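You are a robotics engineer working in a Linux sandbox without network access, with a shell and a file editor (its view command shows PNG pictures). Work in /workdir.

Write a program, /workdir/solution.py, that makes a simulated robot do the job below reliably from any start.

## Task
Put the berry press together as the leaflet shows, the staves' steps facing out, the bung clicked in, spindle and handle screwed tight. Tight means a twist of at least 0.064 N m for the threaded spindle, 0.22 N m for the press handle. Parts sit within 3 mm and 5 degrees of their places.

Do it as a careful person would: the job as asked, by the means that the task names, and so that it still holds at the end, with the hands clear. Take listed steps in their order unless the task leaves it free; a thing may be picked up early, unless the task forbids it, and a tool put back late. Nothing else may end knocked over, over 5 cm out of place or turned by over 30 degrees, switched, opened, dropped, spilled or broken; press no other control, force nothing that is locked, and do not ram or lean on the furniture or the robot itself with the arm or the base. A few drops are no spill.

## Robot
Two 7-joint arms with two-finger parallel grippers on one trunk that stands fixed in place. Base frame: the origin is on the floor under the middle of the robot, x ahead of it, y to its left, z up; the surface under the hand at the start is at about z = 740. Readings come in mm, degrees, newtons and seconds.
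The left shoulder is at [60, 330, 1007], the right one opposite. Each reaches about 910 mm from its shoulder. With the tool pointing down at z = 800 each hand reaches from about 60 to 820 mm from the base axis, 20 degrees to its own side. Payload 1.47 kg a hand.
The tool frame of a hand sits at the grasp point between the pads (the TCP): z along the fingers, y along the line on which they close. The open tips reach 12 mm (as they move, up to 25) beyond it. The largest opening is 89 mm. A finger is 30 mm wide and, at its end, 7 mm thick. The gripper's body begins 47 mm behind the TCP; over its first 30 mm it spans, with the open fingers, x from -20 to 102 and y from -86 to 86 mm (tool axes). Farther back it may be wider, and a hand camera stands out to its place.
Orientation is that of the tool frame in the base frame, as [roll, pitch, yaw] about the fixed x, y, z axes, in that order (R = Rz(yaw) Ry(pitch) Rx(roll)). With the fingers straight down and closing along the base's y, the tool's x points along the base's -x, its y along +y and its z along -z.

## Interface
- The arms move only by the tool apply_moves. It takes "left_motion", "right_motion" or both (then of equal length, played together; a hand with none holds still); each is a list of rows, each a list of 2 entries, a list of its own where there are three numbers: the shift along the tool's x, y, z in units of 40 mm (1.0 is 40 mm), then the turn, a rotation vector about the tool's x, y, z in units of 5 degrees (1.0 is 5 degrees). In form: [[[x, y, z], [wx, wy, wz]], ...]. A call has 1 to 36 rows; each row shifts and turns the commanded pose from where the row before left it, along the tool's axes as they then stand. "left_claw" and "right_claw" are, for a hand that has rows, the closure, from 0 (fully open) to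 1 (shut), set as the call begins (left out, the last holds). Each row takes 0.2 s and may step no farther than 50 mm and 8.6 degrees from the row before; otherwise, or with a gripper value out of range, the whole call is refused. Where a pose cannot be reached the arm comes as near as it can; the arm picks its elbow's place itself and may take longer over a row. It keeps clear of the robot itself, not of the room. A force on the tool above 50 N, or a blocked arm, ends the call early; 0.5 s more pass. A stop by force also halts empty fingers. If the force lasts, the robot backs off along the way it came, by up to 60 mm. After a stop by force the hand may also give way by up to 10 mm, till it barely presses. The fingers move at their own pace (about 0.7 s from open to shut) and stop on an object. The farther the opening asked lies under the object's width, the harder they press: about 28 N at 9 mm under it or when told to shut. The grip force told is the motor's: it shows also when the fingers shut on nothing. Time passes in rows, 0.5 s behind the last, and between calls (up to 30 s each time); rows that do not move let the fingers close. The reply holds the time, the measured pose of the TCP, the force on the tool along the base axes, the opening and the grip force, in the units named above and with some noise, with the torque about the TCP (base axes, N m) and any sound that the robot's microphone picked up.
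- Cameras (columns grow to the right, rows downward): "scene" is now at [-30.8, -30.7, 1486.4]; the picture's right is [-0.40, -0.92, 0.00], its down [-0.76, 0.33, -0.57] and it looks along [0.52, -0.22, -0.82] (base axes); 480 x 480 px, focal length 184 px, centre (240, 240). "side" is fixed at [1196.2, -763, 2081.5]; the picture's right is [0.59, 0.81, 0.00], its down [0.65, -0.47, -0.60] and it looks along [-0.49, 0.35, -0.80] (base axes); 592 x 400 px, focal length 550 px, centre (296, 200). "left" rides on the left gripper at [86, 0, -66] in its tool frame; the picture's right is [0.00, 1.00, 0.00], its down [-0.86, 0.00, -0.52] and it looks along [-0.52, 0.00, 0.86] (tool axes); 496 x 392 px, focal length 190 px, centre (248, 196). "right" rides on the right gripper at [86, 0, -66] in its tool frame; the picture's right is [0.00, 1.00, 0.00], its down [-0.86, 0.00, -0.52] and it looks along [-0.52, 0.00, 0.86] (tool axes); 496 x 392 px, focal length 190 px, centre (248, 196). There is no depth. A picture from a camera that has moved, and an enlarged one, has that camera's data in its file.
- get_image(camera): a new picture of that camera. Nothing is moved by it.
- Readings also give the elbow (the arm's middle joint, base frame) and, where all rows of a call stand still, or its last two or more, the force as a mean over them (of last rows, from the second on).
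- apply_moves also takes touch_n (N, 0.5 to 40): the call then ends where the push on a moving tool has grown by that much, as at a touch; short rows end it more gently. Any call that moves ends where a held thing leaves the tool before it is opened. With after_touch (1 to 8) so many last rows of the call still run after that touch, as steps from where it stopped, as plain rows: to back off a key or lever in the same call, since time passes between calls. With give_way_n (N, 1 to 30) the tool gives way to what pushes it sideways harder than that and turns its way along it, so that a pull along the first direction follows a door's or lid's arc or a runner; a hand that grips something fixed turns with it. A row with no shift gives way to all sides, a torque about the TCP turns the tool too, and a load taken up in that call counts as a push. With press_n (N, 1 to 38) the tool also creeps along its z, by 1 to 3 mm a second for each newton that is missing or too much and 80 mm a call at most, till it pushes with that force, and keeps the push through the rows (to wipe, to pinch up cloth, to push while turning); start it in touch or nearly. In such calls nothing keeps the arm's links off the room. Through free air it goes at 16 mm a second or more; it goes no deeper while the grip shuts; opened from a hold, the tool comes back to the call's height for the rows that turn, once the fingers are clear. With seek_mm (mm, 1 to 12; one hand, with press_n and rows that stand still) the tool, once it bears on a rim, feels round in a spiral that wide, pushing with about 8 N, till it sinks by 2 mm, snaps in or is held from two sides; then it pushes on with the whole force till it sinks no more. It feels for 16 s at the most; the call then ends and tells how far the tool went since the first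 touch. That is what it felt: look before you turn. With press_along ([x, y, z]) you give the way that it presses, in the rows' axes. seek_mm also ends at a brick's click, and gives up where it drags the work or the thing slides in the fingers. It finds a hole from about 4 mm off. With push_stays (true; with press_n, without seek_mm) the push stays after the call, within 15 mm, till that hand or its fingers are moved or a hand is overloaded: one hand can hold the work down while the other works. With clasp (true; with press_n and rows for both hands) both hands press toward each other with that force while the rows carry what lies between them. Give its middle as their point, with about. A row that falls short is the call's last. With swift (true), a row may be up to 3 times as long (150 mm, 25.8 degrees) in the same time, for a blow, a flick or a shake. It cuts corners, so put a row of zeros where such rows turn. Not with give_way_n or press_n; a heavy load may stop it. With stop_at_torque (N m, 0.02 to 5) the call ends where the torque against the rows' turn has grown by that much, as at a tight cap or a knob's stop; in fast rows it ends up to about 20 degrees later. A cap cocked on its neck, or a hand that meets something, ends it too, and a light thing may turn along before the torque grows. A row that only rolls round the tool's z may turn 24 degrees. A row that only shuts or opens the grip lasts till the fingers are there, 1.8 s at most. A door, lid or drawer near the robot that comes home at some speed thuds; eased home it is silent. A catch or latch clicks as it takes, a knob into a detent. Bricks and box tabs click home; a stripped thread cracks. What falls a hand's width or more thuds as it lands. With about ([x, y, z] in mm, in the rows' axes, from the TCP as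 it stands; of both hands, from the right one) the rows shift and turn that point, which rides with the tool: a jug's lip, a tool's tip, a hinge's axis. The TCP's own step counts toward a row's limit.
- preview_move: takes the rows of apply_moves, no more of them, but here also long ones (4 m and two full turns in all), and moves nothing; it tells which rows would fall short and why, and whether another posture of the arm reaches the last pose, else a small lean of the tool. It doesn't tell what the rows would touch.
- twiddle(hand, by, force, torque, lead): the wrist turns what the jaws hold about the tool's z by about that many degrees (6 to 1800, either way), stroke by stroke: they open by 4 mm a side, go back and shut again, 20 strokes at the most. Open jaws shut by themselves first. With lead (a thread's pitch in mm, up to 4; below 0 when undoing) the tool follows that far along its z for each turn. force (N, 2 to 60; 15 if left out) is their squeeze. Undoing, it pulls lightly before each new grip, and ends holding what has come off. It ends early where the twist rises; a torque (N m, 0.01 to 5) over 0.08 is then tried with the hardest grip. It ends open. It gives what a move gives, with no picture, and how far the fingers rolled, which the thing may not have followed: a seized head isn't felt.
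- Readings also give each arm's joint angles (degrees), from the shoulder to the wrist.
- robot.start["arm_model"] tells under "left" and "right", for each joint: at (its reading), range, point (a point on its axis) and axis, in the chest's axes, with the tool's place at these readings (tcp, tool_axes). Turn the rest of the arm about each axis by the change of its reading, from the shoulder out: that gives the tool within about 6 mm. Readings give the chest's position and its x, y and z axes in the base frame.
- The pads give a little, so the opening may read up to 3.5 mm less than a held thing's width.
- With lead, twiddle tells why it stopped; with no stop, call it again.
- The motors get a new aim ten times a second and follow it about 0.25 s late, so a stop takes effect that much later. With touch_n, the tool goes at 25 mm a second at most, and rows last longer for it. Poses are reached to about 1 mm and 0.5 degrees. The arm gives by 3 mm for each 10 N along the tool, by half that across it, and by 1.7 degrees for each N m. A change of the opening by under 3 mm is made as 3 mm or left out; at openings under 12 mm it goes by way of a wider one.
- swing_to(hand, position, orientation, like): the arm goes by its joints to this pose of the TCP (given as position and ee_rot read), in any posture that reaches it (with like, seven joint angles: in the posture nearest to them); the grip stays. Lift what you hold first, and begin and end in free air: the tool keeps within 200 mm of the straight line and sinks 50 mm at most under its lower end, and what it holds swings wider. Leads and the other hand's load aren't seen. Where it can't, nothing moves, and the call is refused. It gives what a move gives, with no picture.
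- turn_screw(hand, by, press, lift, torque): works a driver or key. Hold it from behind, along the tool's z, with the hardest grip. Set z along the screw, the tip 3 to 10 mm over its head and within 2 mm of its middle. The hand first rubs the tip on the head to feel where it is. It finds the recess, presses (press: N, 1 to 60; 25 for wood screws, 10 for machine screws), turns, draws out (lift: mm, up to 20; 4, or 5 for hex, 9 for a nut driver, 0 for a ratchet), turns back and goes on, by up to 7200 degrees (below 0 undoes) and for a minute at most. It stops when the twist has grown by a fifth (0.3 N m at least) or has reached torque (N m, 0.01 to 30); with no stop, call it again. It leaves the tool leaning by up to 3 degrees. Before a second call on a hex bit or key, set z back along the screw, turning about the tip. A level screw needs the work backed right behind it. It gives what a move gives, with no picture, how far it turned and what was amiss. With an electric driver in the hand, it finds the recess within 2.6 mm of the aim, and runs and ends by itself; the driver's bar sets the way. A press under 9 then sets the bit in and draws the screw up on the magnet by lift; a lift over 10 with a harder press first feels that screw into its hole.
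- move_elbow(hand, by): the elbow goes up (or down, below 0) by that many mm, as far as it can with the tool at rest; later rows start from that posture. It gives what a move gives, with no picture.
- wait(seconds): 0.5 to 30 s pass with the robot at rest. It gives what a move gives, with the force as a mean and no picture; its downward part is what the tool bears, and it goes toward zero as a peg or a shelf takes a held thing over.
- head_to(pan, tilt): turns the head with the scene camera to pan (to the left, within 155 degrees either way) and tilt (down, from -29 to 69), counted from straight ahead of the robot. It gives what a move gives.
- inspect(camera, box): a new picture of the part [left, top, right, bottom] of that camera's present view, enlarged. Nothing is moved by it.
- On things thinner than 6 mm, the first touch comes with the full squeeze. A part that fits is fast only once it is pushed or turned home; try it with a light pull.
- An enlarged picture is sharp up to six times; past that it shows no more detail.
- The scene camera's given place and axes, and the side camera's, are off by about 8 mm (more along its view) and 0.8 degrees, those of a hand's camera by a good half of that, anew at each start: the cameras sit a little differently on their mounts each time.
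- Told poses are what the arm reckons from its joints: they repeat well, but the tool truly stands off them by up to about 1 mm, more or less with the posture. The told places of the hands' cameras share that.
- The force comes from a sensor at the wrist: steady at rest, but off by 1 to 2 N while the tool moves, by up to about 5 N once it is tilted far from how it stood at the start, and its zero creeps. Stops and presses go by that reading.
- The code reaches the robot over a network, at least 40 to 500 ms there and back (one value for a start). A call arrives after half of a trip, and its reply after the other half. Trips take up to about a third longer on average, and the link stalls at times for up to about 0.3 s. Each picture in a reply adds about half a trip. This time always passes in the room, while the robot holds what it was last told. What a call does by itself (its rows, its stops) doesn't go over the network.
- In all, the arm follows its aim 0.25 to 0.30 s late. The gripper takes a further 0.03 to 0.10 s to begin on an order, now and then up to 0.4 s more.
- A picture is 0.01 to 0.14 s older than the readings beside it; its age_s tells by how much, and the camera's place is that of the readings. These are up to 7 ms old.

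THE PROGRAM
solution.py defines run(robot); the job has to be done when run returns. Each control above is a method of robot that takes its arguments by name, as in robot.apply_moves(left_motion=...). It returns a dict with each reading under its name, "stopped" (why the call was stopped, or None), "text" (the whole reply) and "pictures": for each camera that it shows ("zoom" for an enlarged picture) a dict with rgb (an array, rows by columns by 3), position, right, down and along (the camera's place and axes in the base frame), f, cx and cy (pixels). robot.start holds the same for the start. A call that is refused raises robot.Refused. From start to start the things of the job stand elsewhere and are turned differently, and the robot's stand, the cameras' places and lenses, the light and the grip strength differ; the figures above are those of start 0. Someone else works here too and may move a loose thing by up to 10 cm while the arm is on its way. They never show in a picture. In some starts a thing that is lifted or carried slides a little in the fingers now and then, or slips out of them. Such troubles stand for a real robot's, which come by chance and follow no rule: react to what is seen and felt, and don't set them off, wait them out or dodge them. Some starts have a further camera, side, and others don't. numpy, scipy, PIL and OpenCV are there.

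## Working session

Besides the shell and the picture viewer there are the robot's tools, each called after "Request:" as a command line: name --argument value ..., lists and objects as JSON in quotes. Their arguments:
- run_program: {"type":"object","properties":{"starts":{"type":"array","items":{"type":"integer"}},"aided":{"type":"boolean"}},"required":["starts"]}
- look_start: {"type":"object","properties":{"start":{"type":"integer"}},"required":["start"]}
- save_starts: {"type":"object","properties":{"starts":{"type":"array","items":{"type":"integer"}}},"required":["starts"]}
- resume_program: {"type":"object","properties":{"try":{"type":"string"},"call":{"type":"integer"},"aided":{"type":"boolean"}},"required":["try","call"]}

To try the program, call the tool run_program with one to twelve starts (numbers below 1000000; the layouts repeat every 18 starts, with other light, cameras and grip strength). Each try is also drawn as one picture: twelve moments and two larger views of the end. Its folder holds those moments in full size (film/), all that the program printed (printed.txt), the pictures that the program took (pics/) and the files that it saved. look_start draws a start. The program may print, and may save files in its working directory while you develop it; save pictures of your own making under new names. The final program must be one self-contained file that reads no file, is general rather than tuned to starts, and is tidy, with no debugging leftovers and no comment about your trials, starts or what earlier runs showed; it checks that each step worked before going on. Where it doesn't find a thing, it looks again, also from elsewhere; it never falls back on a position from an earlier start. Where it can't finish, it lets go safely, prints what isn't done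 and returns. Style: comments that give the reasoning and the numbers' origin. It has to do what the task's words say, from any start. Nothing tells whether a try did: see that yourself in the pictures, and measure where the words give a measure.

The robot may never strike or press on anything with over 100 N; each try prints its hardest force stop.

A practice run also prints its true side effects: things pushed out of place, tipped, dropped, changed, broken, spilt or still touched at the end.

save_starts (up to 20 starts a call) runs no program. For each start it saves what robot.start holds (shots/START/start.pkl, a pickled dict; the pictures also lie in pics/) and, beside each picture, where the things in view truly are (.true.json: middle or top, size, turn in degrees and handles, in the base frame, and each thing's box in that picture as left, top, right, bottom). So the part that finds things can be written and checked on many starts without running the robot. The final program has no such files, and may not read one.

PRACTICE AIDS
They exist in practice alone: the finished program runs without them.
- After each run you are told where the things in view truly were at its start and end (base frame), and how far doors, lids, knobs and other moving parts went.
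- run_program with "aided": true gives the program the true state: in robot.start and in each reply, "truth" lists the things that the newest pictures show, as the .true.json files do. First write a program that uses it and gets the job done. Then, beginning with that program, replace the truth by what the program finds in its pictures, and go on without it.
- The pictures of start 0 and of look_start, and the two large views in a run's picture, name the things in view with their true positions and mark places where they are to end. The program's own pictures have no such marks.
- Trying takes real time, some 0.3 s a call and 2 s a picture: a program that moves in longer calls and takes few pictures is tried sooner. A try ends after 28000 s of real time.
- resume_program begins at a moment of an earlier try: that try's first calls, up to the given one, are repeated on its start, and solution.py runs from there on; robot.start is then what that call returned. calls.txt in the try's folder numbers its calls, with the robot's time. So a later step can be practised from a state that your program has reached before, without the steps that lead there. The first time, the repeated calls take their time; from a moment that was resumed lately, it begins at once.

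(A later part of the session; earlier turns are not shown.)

Request:
run_program --starts '[109,110,111,112,113,114,115,118,119,120,121,122]' --aided true

```text
start 109: the program ran to its end; ended at 1659 s after 865 calls; force stops 0; side effects: none; picture: runs/023_start109/film.png
truly, at the start (base frame, mm): oak stave middle [391.0, 158.0, 798.0], turned 174.0 degrees; oak stave middle [384.0, 104.0, 798.0], turned 174.0 degrees; oak stave middle [378.0, 51.0, 798.0], turned 174.0 degrees; oak stave middle [372.0, -3.0, 798.0], turned 174.0 degrees; oak stave middle [366.0, -57.0, 798.0], turned 174.0 degrees; oak stave middle [440.0, 152.0, 798.0], turned 174.0 degrees; oak stave middle [434.0, 99.0, 798.0], turned 174.0 degrees; oak stave middle [428.0, 45.0, 798.0], turned 174.0 degrees; oak stave middle [422.0, -9.0, 798.0], turned 174.0 degrees; oak stave middle [416.0, -62.0, 798.0], turned 174.0 degrees; steel hoop middle [467.0, -511.0, 748.0], turned 6.0 degrees; pressing plate middle [293.0, -537.0, 757.0], turned 146.0 degrees; spacer block middle [633.0, 118.0, 757.0], turned 19.0 degrees; spacer block middle [268.0, 7.0, 757.0], turned -117.0 degrees; iron pressure washer middle [467.0, -638.0, 745.0], turned 105.0 degrees; threaded spindle middle [379.0, -649.0, 801.0], turned -87.0 degrees
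truly, at the end (base frame, mm): oak stave middle [421.0, -207.0, 812.0], turned 126.0 degrees; oak stave middle [484.0, -206.0, 812.0], turned 55.0 degrees; oak stave middle [504.0, -265.0, 812.0], turned -17.0 degrees; oak stave middle [454.0, -303.0, 812.0], turned -89.0 degrees; oak stave middle [403.0, -266.0, 812.0], turned -161.0 degrees; oak stave middle [402.0, -234.0, 812.0], turned 163.0 degrees; oak stave middle [453.0, -197.0, 813.0], turned 91.0 degrees; oak stave middle [503.0, -232.0, 812.0], turned 19.0 degrees; oak stave middle [485.0, -292.0, 812.0], turned -53.0 degrees; oak stave middle [422.0, -293.0, 812.0], turned -125.0 degrees; steel hoop middle [453.0, -251.0, 849.0], turned 90.0 degrees; pressing plate middle [453.0, -248.0, 777.0], turned -89.0 degrees; spacer block middle [453.0, -250.0, 845.0], turned 91.0 degrees; spacer block middle [453.0, -248.0, 811.0], turned -179.0 degrees; iron pressure washer middle [453.0, -249.0, 867.0], turned -125.0 degrees; threaded spindle middle [453.0, -249.0, 838.0], turned 3.0 degrees
-0.0001, 0.0, 1.0]]
stopped in row 4 (right hand): the held thing left the tool; the commanded pose is now the measured one
Setback in fitting the handle: the handle has slipped out of the fingers.
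Setback in fitting the handle: the handle lies otherwise than it seemed.
right joints allow a turn about the tool's z of: [220.0, -140.0]
chest position: [-0.1, 0.0, 1007.0]
chest axes: [[1.0, 0.0, 0.0], [0.0, 1.0, 0.0], [0.0, 0.0, 1.0]]
stopped in row 4 (right hand): the held thing left the tool; the commanded pose is now the measured one
Setback in fitting the handle: the handle has slipped out of the fingers.
Giving up: fitting the handle did not succeed. Not done: the handle.
cpu 162.03268207

start 110: the program ran to its end; ended at 909 s after 620 calls; force stops 0; side effects: none; picture: runs/023_start110/film.png
truly, at the start (base frame, mm): oak stave middle [556.0, 119.0, 798.0], turned -165.0 degrees; oak stave middle [569.0, 67.0, 798.0], turned -165.0 degrees; oak stave middle [583.0, 14.0, 798.0], turned -165.0 degrees; oak stave middle [597.0, -38.0, 798.0], turned -165.0 degrees; oak stave middle [610.0, -90.0, 798.0], turned -165.0 degrees; oak stave middle [604.0, 132.0, 798.0], turned -165.0 degrees; oak stave middle [618.0, 79.0, 798.0], turned -165.0 degrees; oak stave middle [631.0, 27.0, 798.0], turned -165.0 degrees; oak stave middle [645.0, -25.0, 798.0], turned -165.0 degrees; oak stave middle [659.0, -77.0, 798.0], turned -165.0 degrees; steel hoop middle [629.0, -480.0, 748.0], turned -87.0 degrees; pressing plate middle [455.0, -448.0, 757.0], turned 157.0 degrees; spacer block middle [456.0, -28.0, 757.0], turned 29.0 degrees; spacer block middle [616.0, 260.0, 757.0], turned 154.0 degrees; iron pressure washer middle [400.0, -567.0, 745.0], turned -132.0 degrees; threaded spindle middle [547.0, -679.0, 801.0], turned -55.0 degrees
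truly, at the end (base frame, mm): oak stave middle [556.0, 119.0, 798.0], turned -165.0 degrees; oak stave middle [569.0, 67.0, 798.0], turned -165.0 degrees; oak stave middle [583.0, 14.0, 798.0], turned -165.0 degrees; oak stave middle [597.0, -38.0, 798.0], turned -165.0 degrees; oak stave middle [610.0, -90.0, 798.0], turned -165.0 degrees; oak stave middle [604.0, 132.0, 798.0], turned -165.0 degrees; oak stave middle [618.0, 79.0, 798.0], turned -165.0 degrees; oak stave middle [631.0, 27.0, 798.0], turned -165.0 degrees; oak stave middle [645.0, -25.0, 798.0], turned -165.0 degrees; oak stave middle [659.0, -77.0, 798.0], turned -165.0 degrees; steel hoop middle [629.0, -480.0, 748.0], turned -87.0 degrees; pressing plate middle [554.0, -258.0, 777.0], turned -92.0 degrees; spacer block middle [456.0, -28.0, 757.0], turned 29.0 degrees; spacer block middle [616.0, 260.0, 757.0], turned 154.0 degrees; iron pressure washer middle [400.0, -567.0, 745.0], turned -132.0 degrees; threaded spindle middle [462.0, -380.0, 746.0], turned 162.0 degrees
0.0, 0.0], [0.0, 1.0, 0.0], [0.0, 0.0, 1.0]]
head pan, tilt: [-8.9, 51.9]
stopped in row 2 (right hand): the held thing left the tool; the commanded pose is now the measured one
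Setback in fitting the spindle: the spindle has slipped out of the fingers.
Setback in fitting the spindle: the spindle would not enter its seat.
Setback in fitting the spindle: the spindle would not enter its seat.
Setback in fitting the spindle: the spindle would not enter its seat.
Setback in fitting the spindle: the spindle would not enter its seat.
Giving up: fitting the spindle did not succeed. Not done: the spindle, stave 1, stave 2, stave 3, stave 4, stave 5, stave 6, stave 7, stave 8, stave 9cpu 78.64745582

start 111: the program ran to its end; ended at 709 s after 401 calls; force stops 0; side effects: none; picture: runs/023_start111/film.png
truly, at the start (base frame, mm): oak stave middle [544.0, 147.0, 798.0], turned 175.0 degrees; oak stave middle [540.0, 93.0, 798.0], turned 175.0 degrees; oak stave middle [535.0, 39.0, 798.0], turned 175.0 degrees; oak stave middle [531.0, -15.0, 798.0], turned 175.0 degrees; oak stave middle [526.0, -69.0, 798.0], turned 175.0 degrees; oak stave middle [594.0, 143.0, 798.0], turned 175.0 degrees; oak stave middle [590.0, 89.0, 798.0], turned 175.0 degrees; oak stave middle [585.0, 35.0, 798.0], turned 175.0 degrees; oak stave middle [581.0, -19.0, 798.0], turned 175.0 degrees; oak stave middle [576.0, -73.0, 798.0], turned 175.0 degrees; steel hoop middle [561.0, -489.0, 748.0], turned 19.0 degrees; pressing plate middle [324.0, -375.0, 757.0], turned -23.0 degrees; spacer block middle [316.0, 1.0, 757.0], turned 70.0 degrees; spacer block middle [453.0, 82.0, 757.0], turned 124.0 degrees; iron pressure washer middle [331.0, -526.0, 745.0], turned 168.0 degrees; threaded spindle middle [477.0, -685.0, 801.0], turned -108.0 degrees
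truly, at the end (base frame, mm): oak stave middle [544.0, 147.0, 798.0], turned 175.0 degrees; oak stave middle [540.0, 93.0, 798.0], turned 175.0 degrees; oak stave middle [535.0, 39.0, 798.0], turned 175.0 degrees; oak stave middle [531.0, -15.0, 798.0], turned 175.0 degrees; oak stave middle [526.0, -69.0, 798.0], turned 175.0 degrees; oak stave middle [594.0, 143.0, 798.0], turned 175.0 degrees; oak stave middle [590.0, 89.0, 798.0], turned 175.0 degrees; oak stave middle [585.0, 35.0, 798.0], turned 175.0 degrees; oak stave middle [581.0, -19.0, 798.0], turned 175.0 degrees; oak stave middle [576.0, -73.0, 798.0], turned 175.0 degrees; steel hoop middle [561.0, -489.0, 748.0], turned 19.0 degrees; pressing plate middle [498.0, -249.0, 777.0], turned 94.0 degrees; spacer block middle [316.0, 1.0, 757.0], turned 70.0 degrees; spacer block middle [453.0, 82.0, 757.0], turned 124.0 degrees; iron pressure washer middle [331.0, -526.0, 745.0], turned 168.0 degrees; threaded spindle middle [498.0, -249.0, 845.0], turned -7.0 degrees
 pose is now the measured one
Setback in fitting the spindle: the spindle has slipped out of the fingers.
Setback in fitting the spindle: the spindle lies otherwise than it seemed.
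right joints allow a turn about the tool's z of: [170.0, -180.0]
chest position: [0.1, 0.2, 1007.1]
chest axes: [[1.0, 0.0, -0.0001], [0.0, 1.0, 0.0], [0.0001, 0.0, 1.0]]
stopped in row 2 (right hand): the held thing left the tool; the commanded pose is now the measured one
Setback in fitting the spindle: the spindle has slipped out of the fingers.
Giving up: fitting the spindle did not succeed. Not done: the spindle, stave 1, stave 2, stave 3, stave 4, stave 5, stave 6, stave 7, stave 8, stave 9cpu 175.006854123

start 112: the program ran to its end; ended at 1633 s after 896 calls; force stops 0; side effects: none; picture: runs/023_start112/film.png
truly, at the start (base frame, mm): oak stave middle [544.0, 269.0, 798.0], turned -166.0 degrees; oak stave middle [558.0, 217.0, 798.0], turned -166.0 degrees; oak stave middle [571.0, 164.0, 798.0], turned -166.0 degrees; oak stave middle [585.0, 112.0, 798.0], turned -166.0 degrees; oak stave middle [598.0, 60.0, 798.0], turned -166.0 degrees; oak stave middle [592.0, 281.0, 798.0], turned -166.0 degrees; oak stave middle [606.0, 229.0, 798.0], turned -166.0 degrees; oak stave middle [619.0, 177.0, 798.0], turned -166.0 degrees; oak stave middle [633.0, 125.0, 798.0], turned -166.0 degrees; oak stave middle [646.0, 72.0, 798.0], turned -166.0 degrees; steel hoop middle [560.0, -394.0, 748.0], turned -93.0 degrees; pressing plate middle [413.0, -328.0, 757.0], turned 118.0 degrees; spacer block middle [367.0, 59.0, 757.0], turned -175.0 degrees; spacer block middle [647.0, -110.0, 757.0], turned -76.0 degrees; iron pressure washer middle [338.0, -471.0, 745.0], turned -5.0 degrees; threaded spindle middle [430.0, -530.0, 801.0], turned -92.0 degrees
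truly, at the end (base frame, mm): oak stave middle [501.0, -96.0, 812.0], turned 93.0 degrees; oak stave middle [553.0, -131.0, 812.0], turned 20.0 degrees; oak stave middle [504.0, -203.0, 812.0], turned -88.0 degrees; oak stave middle [472.0, -193.0, 812.0], turned -125.0 degrees; oak stave middle [453.0, -166.0, 812.0], turned -160.0 degrees; oak stave middle [451.0, -134.0, 812.0], turned 164.0 degrees; oak stave middle [470.0, -106.0, 812.0], turned 128.0 degrees; oak stave middle [533.0, -105.0, 812.0], turned 56.0 degrees; oak stave middle [554.0, -164.0, 812.0], turned -16.0 degrees; oak stave middle [535.0, -191.0, 812.0], turned -53.0 degrees; steel hoop middle [503.0, -150.0, 849.0], turned 92.0 degrees; pressing plate middle [503.0, -149.0, 777.0], turned -89.0 degrees; spacer block middle [503.0, -149.0, 811.0], turned -178.0 degrees; spacer block middle [502.0, -149.0, 845.0], turned -89.0 degrees; iron pressure washer middle [502.0, -148.0, 867.0], turned 114.0 degrees; threaded spindle middle [503.0, -149.0, 838.0], turned 37.0 degrees
 [-0.1, 0.2, 1006.9]
chest axes: [[1.0, 0.0, 0.0], [0.0, 1.0, 0.0], [0.0, 0.0, 1.0]]
stopped in row 4 (right hand): the held thing left the tool; the commanded pose is now the measured one
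Setback in fitting the handle: the handle has slipped out of the fingers.
right joints allow a turn about the tool's z of: [240.0, -100.0]
chest position: [-0.2, 0.2, 1006.9]
chest axes: [[1.0, 0.0, 0.0001], [0.0, 1.0, 0.0], [-0.0001, 0.0, 1.0]]
stopped in row 1 (right hand): the held thing left the tool; the commanded pose is now the measured one
Setback in fitting the handle: the handle has slipped out of the fingers.
Giving up: fitting the handle did not succeed. Not done: the handle.
cpu 109.523454243

start 113: the program ran to its end; ended at 1768 s after 1005 calls; force stops 0; side effects: none; picture: runs/023_start113/film.png
truly, at the start (base frame, mm): oak stave middle [545.0, 120.0, 798.0], turned 179.0 degrees; oak stave middle [543.0, 66.0, 798.0], turned 179.0 degrees; oak stave middle [542.0, 12.0, 798.0], turned 179.0 degrees; oak stave middle [541.0, -42.0, 798.0], turned 179.0 degrees; oak stave middle [539.0, -96.0, 798.0], turned 179.0 degrees; oak stave middle [595.0, 119.0, 798.0], turned 179.0 degrees; oak stave middle [593.0, 65.0, 798.0], turned 179.0 degrees; oak stave middle [592.0, 11.0, 798.0], turned 179.0 degrees; oak stave middle [591.0, -43.0, 798.0], turned 179.0 degrees; oak stave middle [589.0, -97.0, 798.0], turned 179.0 degrees; steel hoop middle [564.0, -525.0, 748.0], turned -89.0 degrees; pressing plate middle [402.0, -513.0, 757.0], turned 8.0 degrees; spacer block middle [709.0, 49.0, 757.0], turned -152.0 degrees; spacer block middle [460.0, -86.0, 757.0], turned 116.0 degrees; iron pressure washer middle [310.0, -525.0, 745.0], turned -44.0 degrees; threaded spindle middle [488.0, -712.0, 801.0], turned -59.0 degrees
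truly, at the end (base frame, mm): oak stave middle [505.0, -247.0, 812.0], turned 90.0 degrees; oak stave middle [556.0, -284.0, 812.0], turned 17.0 degrees; oak stave middle [536.0, -344.0, 812.0], turned -54.0 degrees; oak stave middle [474.0, -344.0, 812.0], turned -127.0 degrees; oak stave middle [454.0, -316.0, 812.0], turned -162.0 degrees; oak stave middle [454.0, -283.0, 812.0], turned 162.0 degrees; oak stave middle [474.0, -257.0, 812.0], turned 126.0 degrees; oak stave middle [536.0, -257.0, 812.0], turned 54.0 degrees; oak stave middle [556.0, -317.0, 812.0], turned -18.0 degrees; oak stave middle [505.0, -354.0, 812.0], turned -89.0 degrees; steel hoop middle [505.0, -301.0, 848.0], turned 90.0 degrees; pressing plate middle [506.0, -300.0, 777.0], turned 90.0 degrees; spacer block middle [505.0, -300.0, 845.0], turned -90.0 degrees; spacer block middle [504.0, -300.0, 811.0], turned -1.0 degrees; iron pressure washer middle [505.0, -301.0, 867.0], turned 80.0 degrees; threaded spindle middle [505.0, -300.0, 838.0], turned 60.0 degrees

right_gripper_force: 0.1
right_joint angles: [-6.4, -34.7, -21.7, 126.1, -12.2, 86.8, -74.0]
right_elbow: [-67.8, -335.0, 1276.0]
left joints allow a turn about the tool's z of: [360.0, 0.0]
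chest position: [0.1, 0.1, 1006.9]
chest axes: [[1.0, -0.0001, 0.0], [0.0001, 1.0, 0.0], [0.0, 0.0, 1.0]]
Setback in fitting the upper block: the left arm fell short of its aim.
right_gripper_force: 0.0
right_joint angles: [-6.4, -34.7, -21.7, 126.1, -12.2, 86.8, -74.0]
right_elbow: [-67.8, -335.0, 1276.0]
left joints allow a turn about the tool's z of: [360.0, 0.0]
chest position: [0.1, 0.1, 1006.9]
chest axes: [[1.0, 0.0, 0.0], [0.0, 1.0, 0.0], [0.0, 0.0, 1.0]]
The press is together.
cpu 102.81210489

start 114: the program ran to its end; ended at 608 s after 373 calls; force stops 0; side effects: none; picture: runs/023_start114/film.png
truly, at the start (base frame, mm): oak stave middle [598.0, 285.0, 798.0], turned -170.0 degrees; oak stave middle [607.0, 232.0, 798.0], turned -170.0 degrees; oak stave middle [616.0, 179.0, 798.0], turned -170.0 degrees; oak stave middle [625.0, 125.0, 798.0], turned -170.0 degrees; oak stave middle [634.0, 72.0, 798.0], turned -170.0 degrees; oak stave middle [647.0, 294.0, 798.0], turned -170.0 degrees; oak stave middle [656.0, 240.0, 798.0], turned -170.0 degrees; oak stave middle [665.0, 187.0, 798.0], turned -170.0 degrees; oak stave middle [674.0, 134.0, 798.0], turned -170.0 degrees; oak stave middle [683.0, 81.0, 798.0], turned -170.0 degrees; steel hoop middle [721.0, -418.0, 748.0], turned 97.0 degrees; pressing plate middle [519.0, -338.0, 757.0], turned -169.0 degrees; spacer block middle [440.0, -250.0, 757.0], turned -177.0 degrees; spacer block middle [489.0, 224.0, 757.0], turned -19.0 degrees; iron pressure washer middle [430.0, -460.0, 745.0], turned -164.0 degrees; threaded spindle middle [650.0, -574.0, 801.0], turned -79.0 degrees
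truly, at the end (base frame, mm): oak stave middle [598.0, 285.0, 798.0], turned -170.0 degrees; oak stave middle [607.0, 232.0, 798.0], turned -170.0 degrees; oak stave middle [616.0, 179.0, 798.0], turned -170.0 degrees; oak stave middle [625.0, 125.0, 798.0], turned -170.0 degrees; oak stave middle [634.0, 72.0, 798.0], turned -170.0 degrees; oak stave middle [647.0, 294.0, 798.0], turned -170.0 degrees; oak stave middle [656.0, 240.0, 798.0], turned -170.0 degrees; oak stave middle [665.0, 187.0, 798.0], turned -170.0 degrees; oak stave middle [674.0, 134.0, 798.0], turned -170.0 degrees; oak stave middle [683.0, 81.0, 798.0], turned -170.0 degrees; steel hoop middle [721.0, -418.0, 748.0], turned 97.0 degrees; pressing plate middle [603.0, -148.0, 777.0], turned -89.0 degrees; spacer block middle [440.0, -250.0, 757.0], turned -177.0 degrees; spacer block middle [489.0, 224.0, 757.0], turned -19.0 degrees; iron pressure washer middle [430.0, -460.0, 745.0], turned -164.0 degrees; threaded spindle middle [603.0, -149.0, 845.0], turned 16.0 degrees
, 1.0]]
stopped in row 2 (right hand): the held thing left the tool; the commanded pose is now the measured one
Setback in fitting the spindle: the spindle has slipped out of the fingers.
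right joints allow a turn about the tool's z of: [200.0, -180.0]
chest position: [0.1, 0.0, 1007.1]
chest axes: [[1.0, 0.0, 0.0], [0.0, 1.0, 0.0], [0.0, 0.0, 1.0]]
stopped in row 2 (right hand): the held thing left the tool; the commanded pose is now the measured one
Setback in fitting the spindle: the spindle has slipped out of the fingers.
Giving up: fitting the spindle did not succeed. Not done: the spindle, stave 1, stave 2, stave 3, stave 4, stave 5, stave 6, stave 7, stave 8, stave 9cpu 138.988383382

start 115: the program ran to its end; ended at 2011 s after 1001 calls; force stops 0; side effects: none; picture: runs/023_start115/film.png
truly, at the start (base frame, mm): oak stave middle [596.0, 221.0, 798.0], turned -179.0 degrees; oak stave middle [597.0, 167.0, 798.0], turned -179.0 degrees; oak stave middle [597.0, 113.0, 798.0], turned -179.0 degrees; oak stave middle [598.0, 59.0, 798.0], turned -179.0 degrees; oak stave middle [599.0, 5.0, 798.0], turned -179.0 degrees; oak stave middle [646.0, 222.0, 798.0], turned -179.0 degrees; oak stave middle [647.0, 168.0, 798.0], turned -179.0 degrees; oak stave middle [647.0, 114.0, 798.0], turned -179.0 degrees; oak stave middle [648.0, 60.0, 798.0], turned -179.0 degrees; oak stave middle [649.0, 6.0, 798.0], turned -179.0 degrees; steel hoop middle [541.0, -346.0, 748.0], turned 1.0 degrees; pressing plate middle [389.0, -315.0, 757.0], turned -174.0 degrees; spacer block middle [362.0, 160.0, 757.0], turned -73.0 degrees; spacer block middle [371.0, 44.0, 757.0], turned 148.0 degrees; iron pressure washer middle [357.0, -536.0, 745.0], turned -2.0 degrees; threaded spindle middle [492.0, -466.0, 801.0], turned -65.0 degrees
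truly, at the end (base frame, mm): oak stave middle [504.0, -97.0, 812.0], turned 91.0 degrees; oak stave middle [555.0, -134.0, 812.0], turned 18.0 degrees; oak stave middle [535.0, -194.0, 812.0], turned -53.0 degrees; oak stave middle [473.0, -193.0, 813.0], turned -126.0 degrees; oak stave middle [454.0, -166.0, 813.0], turned -162.0 degrees; oak stave middle [453.0, -134.0, 812.0], turned 163.0 degrees; oak stave middle [473.0, -107.0, 812.0], turned 125.0 degrees; oak stave middle [535.0, -107.0, 812.0], turned 54.0 degrees; oak stave middle [555.0, -166.0, 812.0], turned -18.0 degrees; oak stave middle [504.0, -203.0, 812.0], turned -90.0 degrees; steel hoop middle [505.0, -151.0, 849.0], turned 91.0 degrees; pressing plate middle [503.0, -150.0, 777.0], turned -90.0 degrees; spacer block middle [504.0, -151.0, 845.0], turned -90.0 degrees; spacer block middle [505.0, -150.0, 811.0], turned -180.0 degrees; iron pressure washer middle [504.0, -150.0, 867.0], turned 125.0 degrees; threaded spindle middle [504.0, -150.0, 838.0], turned 40.0 degrees
 0.0, 1.0]]
stopped in row 4 (right hand): the held thing left the tool; the commanded pose is now the measured one
Setback in fitting the handle: the handle has slipped out of the fingers.
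Setback in fitting the handle: the handle lies otherwise than it seemed.
right joints allow a turn about the tool's z of: [220.0, -130.0]
chest position: [-0.1, 0.1, 1007.1]
chest axes: [[1.0, 0.0, 0.0001], [0.0, 1.0, 0.0], [-0.0001, 0.0, 1.0]]
stopped in row 4 (right hand): the held thing left the tool; the commanded pose is now the measured one
Setback in fitting the handle: the handle has slipped out of the fingers.
Giving up: fitting the handle did not succeed. Not done: the handle.
cpu 234.028739668

start 118: the program ran to its end; ended at 1253 s after 617 calls; force stops 0; side effects: none; picture: runs/023_start118/film.png
truly, at the start (base frame, mm): oak stave middle [499.0, 87.0, 798.0], turned -170.0 degrees; oak stave middle [508.0, 34.0, 798.0], turned -170.0 degrees; oak stave middle [518.0, -19.0, 798.0], turned -170.0 degrees; oak stave middle [528.0, -72.0, 798.0], turned -170.0 degrees; oak stave middle [538.0, -125.0, 798.0], turned -170.0 degrees; oak stave middle [548.0, 96.0, 798.0], turned -170.0 degrees; oak stave middle [558.0, 43.0, 798.0], turned -170.0 degrees; oak stave middle [567.0, -10.0, 798.0], turned -170.0 degrees; oak stave middle [577.0, -63.0, 798.0], turned -170.0 degrees; oak stave middle [587.0, -116.0, 798.0], turned -170.0 degrees; steel hoop middle [522.0, -540.0, 748.0], turned -90.0 degrees; pressing plate middle [344.0, -553.0, 757.0], turned 157.0 degrees; spacer block middle [283.0, -49.0, 757.0], turned 23.0 degrees; spacer block middle [422.0, -30.0, 757.0], turned 108.0 degrees; iron pressure washer middle [617.0, -691.0, 745.0], turned -78.0 degrees; threaded spindle middle [352.0, -717.0, 801.0], turned -104.0 degrees
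truly, at the end (base frame, mm): oak stave middle [455.0, -248.0, 813.0], turned 90.0 degrees; oak stave middle [506.0, -317.0, 812.0], turned -18.0 degrees; oak stave middle [455.0, -354.0, 812.0], turned -90.0 degrees; oak stave middle [424.0, -343.0, 812.0], turned -127.0 degrees; oak stave middle [404.0, -316.0, 812.0], turned -162.0 degrees; oak stave middle [404.0, -284.0, 812.0], turned 162.0 degrees; oak stave middle [424.0, -256.0, 812.0], turned 126.0 degrees; oak stave middle [486.0, -257.0, 812.0], turned 54.0 degrees; oak stave middle [506.0, -283.0, 812.0], turned 18.0 degrees; oak stave middle [487.0, -343.0, 812.0], turned -54.0 degrees; steel hoop middle [455.0, -300.0, 849.0], turned 90.0 degrees; pressing plate middle [454.0, -300.0, 777.0], turned -90.0 degrees; spacer block middle [455.0, -299.0, 811.0], turned 0.0 degrees; spacer block middle [455.0, -300.0, 845.0], turned 90.0 degrees; iron pressure washer middle [455.0, -300.0, 867.0], turned 50.0 degrees; threaded spindle middle [455.0, -300.0, 838.0], turned 30.0 degrees
right joints allow a turn about the tool's z of: [0.0, 0.0]
chest position: [0.0, -0.1, 1006.9]
chest axes: [[1.0, 0.0, 0.0], [0.0, 1.0, 0.0], [0.0, 0.0, 1.0]]
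head pan, tilt: [-27.5, 58.0]
Setback in fitting the bung: the right arm fell short of its aim.
Giving up: the handle does not get tight. Not done: the handle.
cpu 128.407720078

start 119: the program ran to its end; ended at 1772 s after 858 calls; force stops 0; side effects: none; picture: runs/023_start119/film.png
truly, at the start (base frame, mm): oak stave middle [513.0, 198.0, 798.0], turned 169.0 degrees; oak stave middle [503.0, 145.0, 798.0], turned 169.0 degrees; oak stave middle [492.0, 92.0, 798.0], turned 169.0 degrees; oak stave middle [482.0, 39.0, 798.0], turned 169.0 degrees; oak stave middle [471.0, -14.0, 798.0], turned 169.0 degrees; oak stave middle [562.0, 188.0, 798.0], turned 169.0 degrees; oak stave middle [552.0, 135.0, 798.0], turned 169.0 degrees; oak stave middle [541.0, 82.0, 798.0], turned 169.0 degrees; oak stave middle [531.0, 29.0, 798.0], turned 169.0 degrees; oak stave middle [521.0, -24.0, 798.0], turned 169.0 degrees; steel hoop middle [542.0, -548.0, 748.0], turned 94.0 degrees; pressing plate middle [377.0, -391.0, 757.0], turned -83.0 degrees; spacer block middle [321.0, 72.0, 757.0], turned 71.0 degrees; spacer block middle [493.0, 288.0, 757.0], turned 115.0 degrees; iron pressure washer middle [279.0, -382.0, 745.0], turned -40.0 degrees; threaded spindle middle [329.0, -555.0, 801.0], turned -90.0 degrees
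truly, at the end (base frame, mm): oak stave middle [424.0, -157.0, 812.0], turned 126.0 degrees; oak stave middle [487.0, -157.0, 812.0], turned 54.0 degrees; oak stave middle [506.0, -217.0, 812.0], turned -18.0 degrees; oak stave middle [455.0, -252.0, 813.0], turned -90.0 degrees; oak stave middle [405.0, -217.0, 813.0], turned -161.0 degrees; oak stave middle [404.0, -184.0, 812.0], turned 162.0 degrees; oak stave middle [455.0, -146.0, 813.0], turned 90.0 degrees; oak stave middle [506.0, -183.0, 812.0], turned 18.0 degrees; oak stave middle [486.0, -243.0, 813.0], turned -55.0 degrees; oak stave middle [424.0, -242.0, 813.0], turned -126.0 degrees; steel hoop middle [456.0, -197.0, 849.0], turned -90.0 degrees; pressing plate middle [456.0, -200.0, 777.0], turned 90.0 degrees; spacer block middle [456.0, -200.0, 811.0], turned -1.0 degrees; spacer block middle [455.0, -200.0, 845.0], turned 90.0 degrees; iron pressure washer middle [455.0, -200.0, 867.0], turned 69.0 degrees; threaded spindle middle [455.0, -200.0, 838.0], turned 45.0 degrees
t the tool; the commanded pose is now the measured one
Setback in fitting the bung: the bung has slipped out of the fingers.
Setback in fitting the bung: the bung lies otherwise than it seemed.
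right_gripper_force: 23.0
right_joint angles: [39.6, -56.9, -43.3, 123.4, -35.9, 101.9, -46.3]
right_elbow: [-89.9, -500.9, 1199.0]
left joints allow a turn about the tool's z of: [170.0, -340.0]
chest position: [-0.2, 0.2, 1007.0]
chest axes: [[1.0, 0.0, 0.0], [0.0, 1.0, 0.0], [0.0, 0.0, 1.0]]
Setback in fitting stave 4: stave 4 would not enter its seat.
Setback in fitting the handle: the fingers did not get the handle.
Giving up: the handle does not get tight. Not done: the handle.
cpu 227.72501223

start 120: the program ran to its end; ended at 788 s after 383 calls; force stops 0; side effects: none; picture: runs/023_start120/film.png
truly, at the start (base frame, mm): oak stave middle [601.0, 229.0, 798.0], turned 170.0 degrees; oak stave middle [592.0, 176.0, 798.0], turned 170.0 degrees; oak stave middle [582.0, 123.0, 798.0], turned 170.0 degrees; oak stave middle [572.0, 70.0, 798.0], turned 170.0 degrees; oak stave middle [562.0, 16.0, 798.0], turned 170.0 degrees; oak stave middle [651.0, 220.0, 798.0], turned 170.0 degrees; oak stave middle [641.0, 167.0, 798.0], turned 170.0 degrees; oak stave middle [631.0, 114.0, 798.0], turned 170.0 degrees; oak stave middle [621.0, 60.0, 798.0], turned 170.0 degrees; oak stave middle [612.0, 7.0, 798.0], turned 170.0 degrees; steel hoop middle [787.0, -523.0, 748.0], turned -101.0 degrees; pressing plate middle [382.0, -439.0, 757.0], turned -73.0 degrees; spacer block middle [384.0, 95.0, 757.0], turned 108.0 degrees; spacer block middle [497.0, 145.0, 757.0], turned 103.0 degrees; iron pressure washer middle [682.0, -348.0, 745.0], turned 177.0 degrees; threaded spindle middle [589.0, -593.0, 801.0], turned -54.0 degrees
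truly, at the end (base frame, mm): oak stave middle [601.0, 229.0, 798.0], turned 170.0 degrees; oak stave middle [592.0, 176.0, 798.0], turned 170.0 degrees; oak stave middle [582.0, 123.0, 798.0], turned 170.0 degrees; oak stave middle [572.0, 70.0, 798.0], turned 170.0 degrees; oak stave middle [562.0, 16.0, 798.0], turned 170.0 degrees; oak stave middle [651.0, 220.0, 798.0], turned 170.0 degrees; oak stave middle [641.0, 167.0, 798.0], turned 170.0 degrees; oak stave middle [631.0, 114.0, 798.0], turned 170.0 degrees; oak stave middle [621.0, 60.0, 798.0], turned 170.0 degrees; oak stave middle [612.0, 7.0, 798.0], turned 170.0 degrees; steel hoop middle [787.0, -523.0, 748.0], turned -101.0 degrees; pressing plate middle [554.0, -202.0, 777.0], turned 90.0 degrees; spacer block middle [384.0, 95.0, 757.0], turned 108.0 degrees; spacer block middle [497.0, 145.0, 757.0], turned 103.0 degrees; iron pressure washer middle [682.0, -348.0, 745.0], turned 177.0 degrees; threaded spindle middle [554.0, -201.0, 845.0], turned 29.0 degrees
 1.0]]
stopped in row 2 (right hand): the held thing left the tool; the commanded pose is now the measured one
Setback in fitting the spindle: the spindle has slipped out of the fingers.
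right joints allow a turn about the tool's z of: [170.0, -180.0]
chest position: [-0.0, 0.0, 1007.0]
chest axes: [[1.0, 0.0, 0.0], [0.0, 1.0, 0.0], [0.0, 0.0, 1.0]]
stopped in row 2 (right hand): the held thing left the tool; the commanded pose is now the measured one
Setback in fitting the spindle: the spindle has slipped out of the fingers.
Giving up: fitting the spindle did not succeed. Not done: the spindle, stave 1, stave 2, stave 3, stave 4, stave 5, stave 6, stave 7, stave 8, stave 9cpu 172.595833856

start 121: the program ran to its end; ended at 724 s after 371 calls; force stops 0; side effects: none; picture: runs/023_start121/film.png
truly, at the start (base frame, mm): oak stave middle [419.0, 235.0, 798.0], turned -173.0 degrees; oak stave middle [426.0, 182.0, 798.0], turned -173.0 degrees; oak stave middle [433.0, 128.0, 798.0], turned -173.0 degrees; oak stave middle [440.0, 74.0, 798.0], turned -173.0 degrees; oak stave middle [447.0, 21.0, 798.0], turned -173.0 degrees; oak stave middle [469.0, 242.0, 798.0], turned -173.0 degrees; oak stave middle [476.0, 188.0, 798.0], turned -173.0 degrees; oak stave middle [483.0, 134.0, 798.0], turned -173.0 degrees; oak stave middle [490.0, 81.0, 798.0], turned -173.0 degrees; oak stave middle [497.0, 27.0, 798.0], turned -173.0 degrees; steel hoop middle [543.0, -433.0, 748.0], turned -103.0 degrees; pressing plate middle [403.0, -361.0, 757.0], turned -7.0 degrees; spacer block middle [274.0, 75.0, 757.0], turned -133.0 degrees; spacer block middle [278.0, -271.0, 757.0], turned 5.0 degrees; iron pressure washer middle [309.0, -504.0, 745.0], turned 13.0 degrees; threaded spindle middle [377.0, -577.0, 801.0], turned -91.0 degrees
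truly, at the end (base frame, mm): oak stave middle [419.0, 235.0, 798.0], turned -173.0 degrees; oak stave middle [426.0, 182.0, 798.0], turned -173.0 degrees; oak stave middle [433.0, 128.0, 798.0], turned -173.0 degrees; oak stave middle [440.0, 74.0, 798.0], turned -173.0 degrees; oak stave middle [447.0, 21.0, 798.0], turned -173.0 degrees; oak stave middle [469.0, 242.0, 798.0], turned -173.0 degrees; oak stave middle [476.0, 188.0, 798.0], turned -173.0 degrees; oak stave middle [483.0, 134.0, 798.0], turned -173.0 degrees; oak stave middle [490.0, 81.0, 798.0], turned -173.0 degrees; oak stave middle [497.0, 27.0, 798.0], turned -173.0 degrees; steel hoop middle [543.0, -433.0, 748.0], turned -103.0 degrees; pressing plate middle [403.0, -361.0, 757.0], turned -7.0 degrees; spacer block middle [274.0, 75.0, 757.0], turned -133.0 degrees; spacer block middle [278.0, -271.0, 757.0], turned 5.0 degrees; iron pressure washer middle [309.0, -504.0, 745.0], turned 13.0 degrees; threaded spindle middle [377.0, -577.0, 801.0], turned -91.0 degrees
 -249.0, 1288.1]
left joints allow a turn about the tool's z of: [0.0, -360.0]
chest position: [0.2, 0.2, 1006.9]
chest axes: [[1.0, 0.0, -0.0001], [0.0, 1.0, 0.0], [0.0001, 0.0, 1.0]]
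Setback in fitting the bung: the bung did not click in.
Giving up: fitting the bung did not succeed. Not done: the bung, the plate, the spindle, stave 1, stave 2, stave 3, stave 4, stave 5, stave 6, stave 7right_gripper_force: 22.4
right_joint angles: [146.5, 20.6, -121.5, 152.9, 27.1, 41.6, -28.0]
right_elbow: [20.1, -250.0, 1291.0]
left joints allow a turn about the tool's z of: [0.0, -360.0]
chest position: [0.1, 0.2, 1006.9]
chest axes: [[1.0, 0.0, 0.0], [0.0, 1.0, 0.0], [0.0, 0.0, 1.0]]
cpu 208.395281859

start 122: the program ran to its end; ended at 989 s after 471 calls; force stops 0; side effects: none; picture: runs/023_start122/film.png
truly, at the start (base frame, mm): oak stave middle [533.0, 220.0, 798.0], turned 173.0 degrees; oak stave middle [527.0, 167.0, 798.0], turned 173.0 degrees; oak stave middle [520.0, 113.0, 798.0], turned 173.0 degrees; oak stave middle [514.0, 59.0, 798.0], turned 173.0 degrees; oak stave middle [508.0, 6.0, 798.0], turned 173.0 degrees; oak stave middle [583.0, 214.0, 798.0], turned 173.0 degrees; oak stave middle [576.0, 161.0, 798.0], turned 173.0 degrees; oak stave middle [570.0, 107.0, 798.0], turned 173.0 degrees; oak stave middle [564.0, 54.0, 798.0], turned 173.0 degrees; oak stave middle [557.0, 0.0, 798.0], turned 173.0 degrees; steel hoop middle [544.0, -424.0, 748.0], turned -101.0 degrees; pressing plate middle [375.0, -406.0, 757.0], turned -92.0 degrees; spacer block middle [295.0, 168.0, 757.0], turned -14.0 degrees; spacer block middle [423.0, 15.0, 757.0], turned 70.0 degrees; iron pressure washer middle [340.0, -534.0, 745.0], turned -112.0 degrees; threaded spindle middle [507.0, -624.0, 801.0], turned -94.0 degrees
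truly, at the end (base frame, mm): oak stave middle [533.0, 220.0, 798.0], turned 174.0 degrees; oak stave middle [527.0, 166.0, 798.0], turned 174.0 degrees; oak stave middle [521.0, 113.0, 798.0], turned 174.0 degrees; oak stave middle [515.0, 59.0, 798.0], turned 173.0 degrees; oak stave middle [541.0, -3.0, 820.0], turned 171.0 degrees; oak stave middle [583.0, 214.0, 798.0], turned 174.0 degrees; oak stave middle [577.0, 161.0, 798.0], turned 174.0 degrees; oak stave middle [571.0, 107.0, 798.0], turned 174.0 degrees; oak stave middle [565.0, 54.0, 798.0], turned 173.0 degrees; oak stave middle [558.0, 0.0, 798.0], turned 173.0 degrees; steel hoop middle [544.0, -424.0, 748.0], turned -101.0 degrees; pressing plate middle [456.0, -201.0, 777.0], turned 90.0 degrees; spacer block middle [295.0, 168.0, 757.0], turned -14.0 degrees; spacer block middle [423.0, 15.0, 757.0], turned 70.0 degrees; iron pressure washer middle [340.0, -534.0, 745.0], turned -112.0 degrees; threaded spindle middle [455.0, -200.0, 838.0], turned 44.0 degrees
 the measured one
Setback in fitting stave 1: the stave has slipped out of the fingers.
Setback in fitting stave 1: the right hand met something on its way down.
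Setback in fitting stave 1: the right hand met something on its way down.
Setback in fitting stave 1: the right hand met something on its way down.
Setback in fitting stave 1: the right hand met something on its way down.
Setback in fitting stave 1: the right hand met something on its way down.
Setback in fitting stave 1: the right hand met something on its way down.
Giving up: fitting stave 1 did not succeed. Not done: stave 1, stave 2, stave 3, stave 4, stave 5, stave 6, stave 7, stave 8, stave 9, stave 10, the hcpu 337.660187411
```

```bash
cd /workdir
ls -la --time-style=full-iso runs/023_start115 runs/023_start114 | cut -c30-; cat > dev/lg.sh <<'E'
#!/bin/bash
# lg.sh run from-pattern nlines
grep -v '^\(right\|left\)[_ ]\|^chest\|^head pan' /workdir/runs/$1/log.txt | sed 's/^    //; s/  */ /g' | awk -v p="$2" '$0~p{f=1} f' | cut -c1-${W:-170} | head -${3:-60}
E
chmod +x dev/lg.sh; dev/lg.sh 023_start114 'the spindle' 45
```

```text
4096 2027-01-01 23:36:40.222728832 +0000 .
4096 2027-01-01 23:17:24.554680088 +0000 ..
8322 1970-01-01 00:00:00.000000000 +0000 calls.txt
4096 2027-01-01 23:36:39.938728820 +0000 film
7209 1970-01-01 00:00:00.000000000 +0000 film.png
0766 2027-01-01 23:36:15.590727793 +0000 log.txt
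2288 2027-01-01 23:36:00.845272186 +0000 pics
 701 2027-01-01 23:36:15.590727793 +0000 printed.txt
4008 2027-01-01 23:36:15.590727793 +0000 shots.pkl
4590 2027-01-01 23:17:24.561673858 +0000 solution.py



4096 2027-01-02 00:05:49.286802605 +0000 .
4096 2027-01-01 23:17:24.554680088 +0000 ..
3556 1970-01-01 00:00:00.000000000 +0000 calls.txt
4096 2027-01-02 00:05:49.202802601 +0000 film
8709 1970-01-01 00:00:00.000000000 +0000 film.png
4682 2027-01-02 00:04:58.682800470 +0000 log.txt
0480 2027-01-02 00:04:43.529381185 +0000 pics
 701 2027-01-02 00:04:58.682800470 +0000 printed.txt
8221 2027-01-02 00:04:58.678800470 +0000 shots.pkl
4590 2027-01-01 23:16:38.412725830 +0000 solution.py
[49] ===== the spindle 322.0
[49] pick spindle [ 651.27 -573.75 799.8 ] right grip 0 cost 0.03 0.36 direct yaw [0. 0. 0.] 185.2
[50] sight 0.8 [ 0.11 -0.66 0. ] 0.0
[50] gripped 11.5 [-0.8 -0.1 -0.1] [0.31 0.33]
[50] deliver seat 0.36 [-0. -0. -0.] 251.85
[51] held 0.79 [-0.2 0.78 0.1 ] [-0.36 0.94 0.99]
[52] press 0.86 [ 606.38 -150.06 740. ] 0.11
[53] press 0.86 [ 606.2 -149.95 740. ] 0.13
[53] insert [0. 0.] 0.72 [-0.8 -0.2 0. ] [-0.32 0.43]
[53] rolled [ 605.1 -151.4 901.7] [-8.2 -4.7 4. ] None
[53] pulled 0.0 [-5.5 -2.9 -1.7] -0.8
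[53] insert [1.4 0. ] 5.92 [-5.8 -3. -6.5] [-0.22 0.83]
[53] insert [0.7 1.2] 5.92 [-4.5 -2.7 -6.4] [-0.22 1.03]
[53] insert [-0.7 1.2] 5.92 [-3. -3.1 -6.4] [-0.32 0.93]
[53] insert [-1.4 0. ] 6.12 [-1.7 -1.4 -2.7] [0.08 0.83]
[53] insert [-0.7 -1.2] 6.12 [-0.6 0. -0.8] [-0.02 0.73]
[53] insert [ 0.7 -1.2] 6.12 [-0.9 0.8 -0.1] [0.08 0.73]
[53] insert [2.8 0. ] 5.92 [-2.4 0.3 0.3] [0.18 0.83]
[53] insert [2.3 1.6] 5.82 [-4.4 -1.2 0.9] [0.08 1.03]
[53] insert [0.9 2.7] 5.82 [-1.7 -0.3 0.2] [0.08 1.13]
[53] insert [-0.9 2.7] 5.82 [-1.1 -0.7 0.1] [-0.12 1.03]
[53] insert [-2.3 1.6] 5.82 [0. 0. 0.1] [-0.22 1.03]
[53] insert [-2.8 0. ] 5.82 [ 2.8 1.3 -2.2] [-0.42 0.83]
[53] insert [-2.3 -1.6] 5.82 [ 5.2 2.4 -2.8] [-0.52 0.53]
[53] insert [-0.9 -2.7] 5.92 [ 2.8 1.8 -1.9] [-0.52 0.63]
[53] insert [ 0.9 -2.7] 5.92 [-0.7 0.8 0.2] [-0.22 0.73]
[53] insert [ 2.3 -1.6] 5.92 [-1.7 0.4 0.3] [-0.12 0.63]
Setback in fitting the spindle: the spindle would not enter its seat.
[53] lost 0.0 [ 606.1 -149.9 1020.4] : [209.1, -298.9, 1263.0]
stopped in row 3 (right hand): the held thing left the tool; the commanded pose is now the measured one
Setback in fitting the spindle: the spindle has slipped out of the fingers.
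[65] lookalike spindle [0.56, 0.52]
[65] find spindle [0.42, 0.23, 0.72] [ 605.15 -148.83 843.95] [ 0.12 0.06 -88.61]
[65] pick spindle [ 605.15 -148.83 843.95] right grip 0 cost 0.01 0.36 direct yaw [ 0.12 -0.04 0. ] 178.01
[66] sight 0.83 [ 0.8 -0.44 0. ] 0.0
[66] gripped 11.5 [-1.9 1. 1.5] [0.39 0.37]
[66] lost 0.0 [ 606.4 -149.9 940.4] : [199.0, -251.8, 1259.1]
stopped in row 1 (right hand): the held thing left the tool; the commanded pose is now the measured one
Setback in fitting the spindle: the spindle has slipped out of the fingers.
[78] lookalike spindle [0.49, 0.38]
[78] find spindle [0.39, 0.12, 0.75] [ 605.54 -149.27 844.41] [ -0.1 -0.21 -90.28]
[78] pick spindle [ 605.54 -149.27 844.41] right grip 0 cost 0.02 0.36 direct yaw [-0.2 -0.07 -0. ] 176.37
[79] sight 0.83 [ 0.59 -0.32 0. ] 0.0
[79] gripped 11.5 [-0.6 -0.8 0.2] [0.65 0.24]
[79] lost 0.0 [ 608.2 -149.4 990.8] t_elbow: [204.0, -290.0, 1265.0]
```

```bash
cd /workdir && dev/lg.sh 023_start109 '== the handle' 32; echo; dev/lg.sh 023_start118 '== the handle' 32;  echo; dev/lg.sh 023_start113 '== the handle' 32
```

```text
[110] ===== the handle 1354.8
[110] pick handle [ 287.24 -318.28 753. ] right grip 0 cost 4.28 0.32 direct yaw [-0. 0. 0.] 259.86
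[111] sight 0.83 [0.58 0.1 0. ] 0.1
[111] gripped 28.0 [ 0. -0.3 0. ] [0.52 0.22]
[111] deliver seat 0.32 [-0. 0. 0.] 243.35
[112] held 0.76 [-0.49 -0.25 0.09] [-0.5 1.08 -0.27]
[113] press 0.82 [ 454.84 -249.03 740. ] -0.11
[113] insert [0. 0.] 0.74 [ 0.9 -0.5 -2.1] [ 0.08 -0.37]
[113] rolled [ 453.3 -251.4 922. ] [ 0.7 -5.2 3.7] None
[113] pulled 0.0 [ 4.2 -4.6 -3.9] -1.4
[113] insert [1.4 0. ] 5.04 [ 0.3 -0.7 -2.1] [-0.42 -0.87]
[113] insert [0.7 1.2] 4.84 [-0.3 0.9 -0.8] [-0.12 0.03]
[113] insert [-0.7 1.2] 4.84 [ 1. -0.6 -3.2] [-0.32 0.03]
[113] insert [-1.4 0. ] 4.94 [ 4.9 -0.2 -4.5] [-0.42 0.13]
[113] insert [-0.7 -1.2] 5.14 [ 1.7 0. -3.5] [-0.12 -0.27]
[113] insert [ 0.7 -1.2] 5.14 [-0.7 0.6 -0.8] [ 0.08 -0.37]
[113] insert [2.8 0. ] 4.84 [-0.8 0.1 -0.4] [0.68 2.23]
[113] insert [2.3 1.6] 4.84 [-0.8 -0.2 -0.2] [0.78 2.33]
[113] insert [0.9 2.7] 4.94 [-3.3 -2.6 -3.9] [0.68 2.43]
[113] insert [-0.9 2.7] 5.24 [-0.2 -1.2 -4.2] [0.38 2.03]
[113] insert [-2.3 1.6] 5.44 [ 7.2 -0.1 -7. ] [0.08 1.93]
[113] insert [-2.8 0. ] 5.44 [ 6.1 1.9 -7.9] [-0.02 1.83]
[113] insert [-2.3 -1.6] 5.44 [ 6.1 3.7 -8.3] [-0.62 1.53]
[113] insert [-0.9 -2.7] 5.64 [ 1.7 4.5 -5. ] [-0.22 1.03]
[113] insert [ 0.9 -2.7] 5.74 [-0.9 3.9 -3.4] [-0.12 0.93]
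[113] insert [ 2.3 -1.6] 5.84 [-3.5 2.5 -1.8] [0.08 0.53]
Setback in fitting the handle: the handle would not enter its seat.
[113] lost 0.0 [ 457.6 -249.1 1024.8] : [45.0, -328.0, 1303.9]
stopped in row 3 (right hand): the held thing left the tool; the commanded pose is now the measured one
Setback in fitting the handle: the handle has slipped out of the fingers.
[125] find handle [0.21, 0.65] [ 454.02 -248.73 906.93] [ -0.07 0.98 -103.29]
[125] pick handle [ 454.02 -248.73 906.93] right grip 0 cost 0.33 0.32 direct yaw [0.63 0.58 0. ] 245.09

[107] ===== the handle 1188.1
[107] pick handle [ 318.42 -131.81 753. ] right grip 0 cost 0.8 0.35 direct yaw [-0. 0. 0.] 143.02
[108] sight 0.86 [ 0.12 -0.71 0. ] 0.01
[108] gripped 27.9 [-0.4 0.1 1. ] [0.63 0.29]
[108] deliver seat 0.35 [-0. 0. 0.] 250.75
[109] held 0.78 [-0.31 0.12 0.18] [-0.48 0.43 0.63]
[110] press 0.86 [ 455.66 -300.87 740. ] -0.01
[110] insert [0. 0.] 1.03 [ 0.4 0.3 -2.3] [-0.16 0.21]
[110] rolled [ 455.4 -300.2 922.6] [0.2 0.8 1. ] None
[110] pulled 0.1 [ 1.8 1. -9.3] -1.0
[110] twiddle [ 455.2 -300.8 941.6] ['fingers rolled: 0.0', 'strokes: 0', 'stopped: the jaws are shut, and hold nothing']
[110] twiddle [ 455.3 -300.8 941.6] ['fingers rolled: 0.0', 'strokes: 0', 'stopped: the jaws are shut, and hold nothing']
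[110] twiddle [ 455.3 -300.8 941.6] ['fingers rolled: 0.0', 'strokes: 0', 'stopped: the jaws are shut, and hold nothing']
[110] twiddle [ 455.3 -300.8 941.6] ['fingers rolled: 0.0', 'strokes: 0', 'stopped: the jaws are shut, and hold nothing']
[110] twiddle [ 455.3 -300.8 941.6] ['fingers rolled: 0.0', 'strokes: 0', 'stopped: the jaws are shut, and hold nothing']
[110] twiddle [ 455.3 -300.8 941.6] ['fingers rolled: 0.0', 'strokes: 0', 'stopped: the jaws are shut, and hold nothing']
Giving up: the handle does not get tight. Not done: the handle.
cpu 128.407720078

[209] ===== the handle 1575.9
[209] pick handle [ 323.92 -242.45 753. ] right grip 0 cost 8.33 0.36 direct yaw [-0. -0. -0.] 339.87
[210] sight 0.86 [0.31 0.03 0. ] 0.05
[210] gripped 28.0 [0. 0.3 0.7] [0.1 0.32]
[210] deliver seat 0.36 [-0. 0. 0.] 251.12
[211] held 0.83 [ 0.78 0.74 -1.87] [-0.12 1.11 0.27]
[212] press 0.86 [ 505.18 -300.12 740. ] -0.0
[212] insert [0. 0.] 0.25 [ 1.4 0.3 -1.5] [ 0.34 -0.75]
[212] rolled [ 504.6 -300.5 921.8] [-2.1 2.7 2.8] None
[212] pulled 0.0 [ 1.6 3.8 -4.4] -0.9
[212] twiddle [ 504.6 -300.7 930.3] ['chest axes: [[1.0, 0.0, 0.0], [0.0, 1.0, 0.0], [0.0, 0.0, 1.0]]', 'fingers rolled: 720.0', 'strokes: 5']
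[212] twiddle [ 504.8 -299.9 922.6] ['chest axes: [[1.0, 0.0, 0.0], [0.0, 1.0, 0.0], [0.0, 0.0, 1.0]]', 'fingers rolled: 720.0', 'strokes: 5']
[212] twiddle [ 504.9 -300. 920.6] ['fingers rolled: 203.0', 'strokes: 4', 'stopped: the twist at the wrist rose to the torque asked for']
[212] top -0.9 [0. 0.1 1.3]
The press is together.
cpu 102.81210489
```

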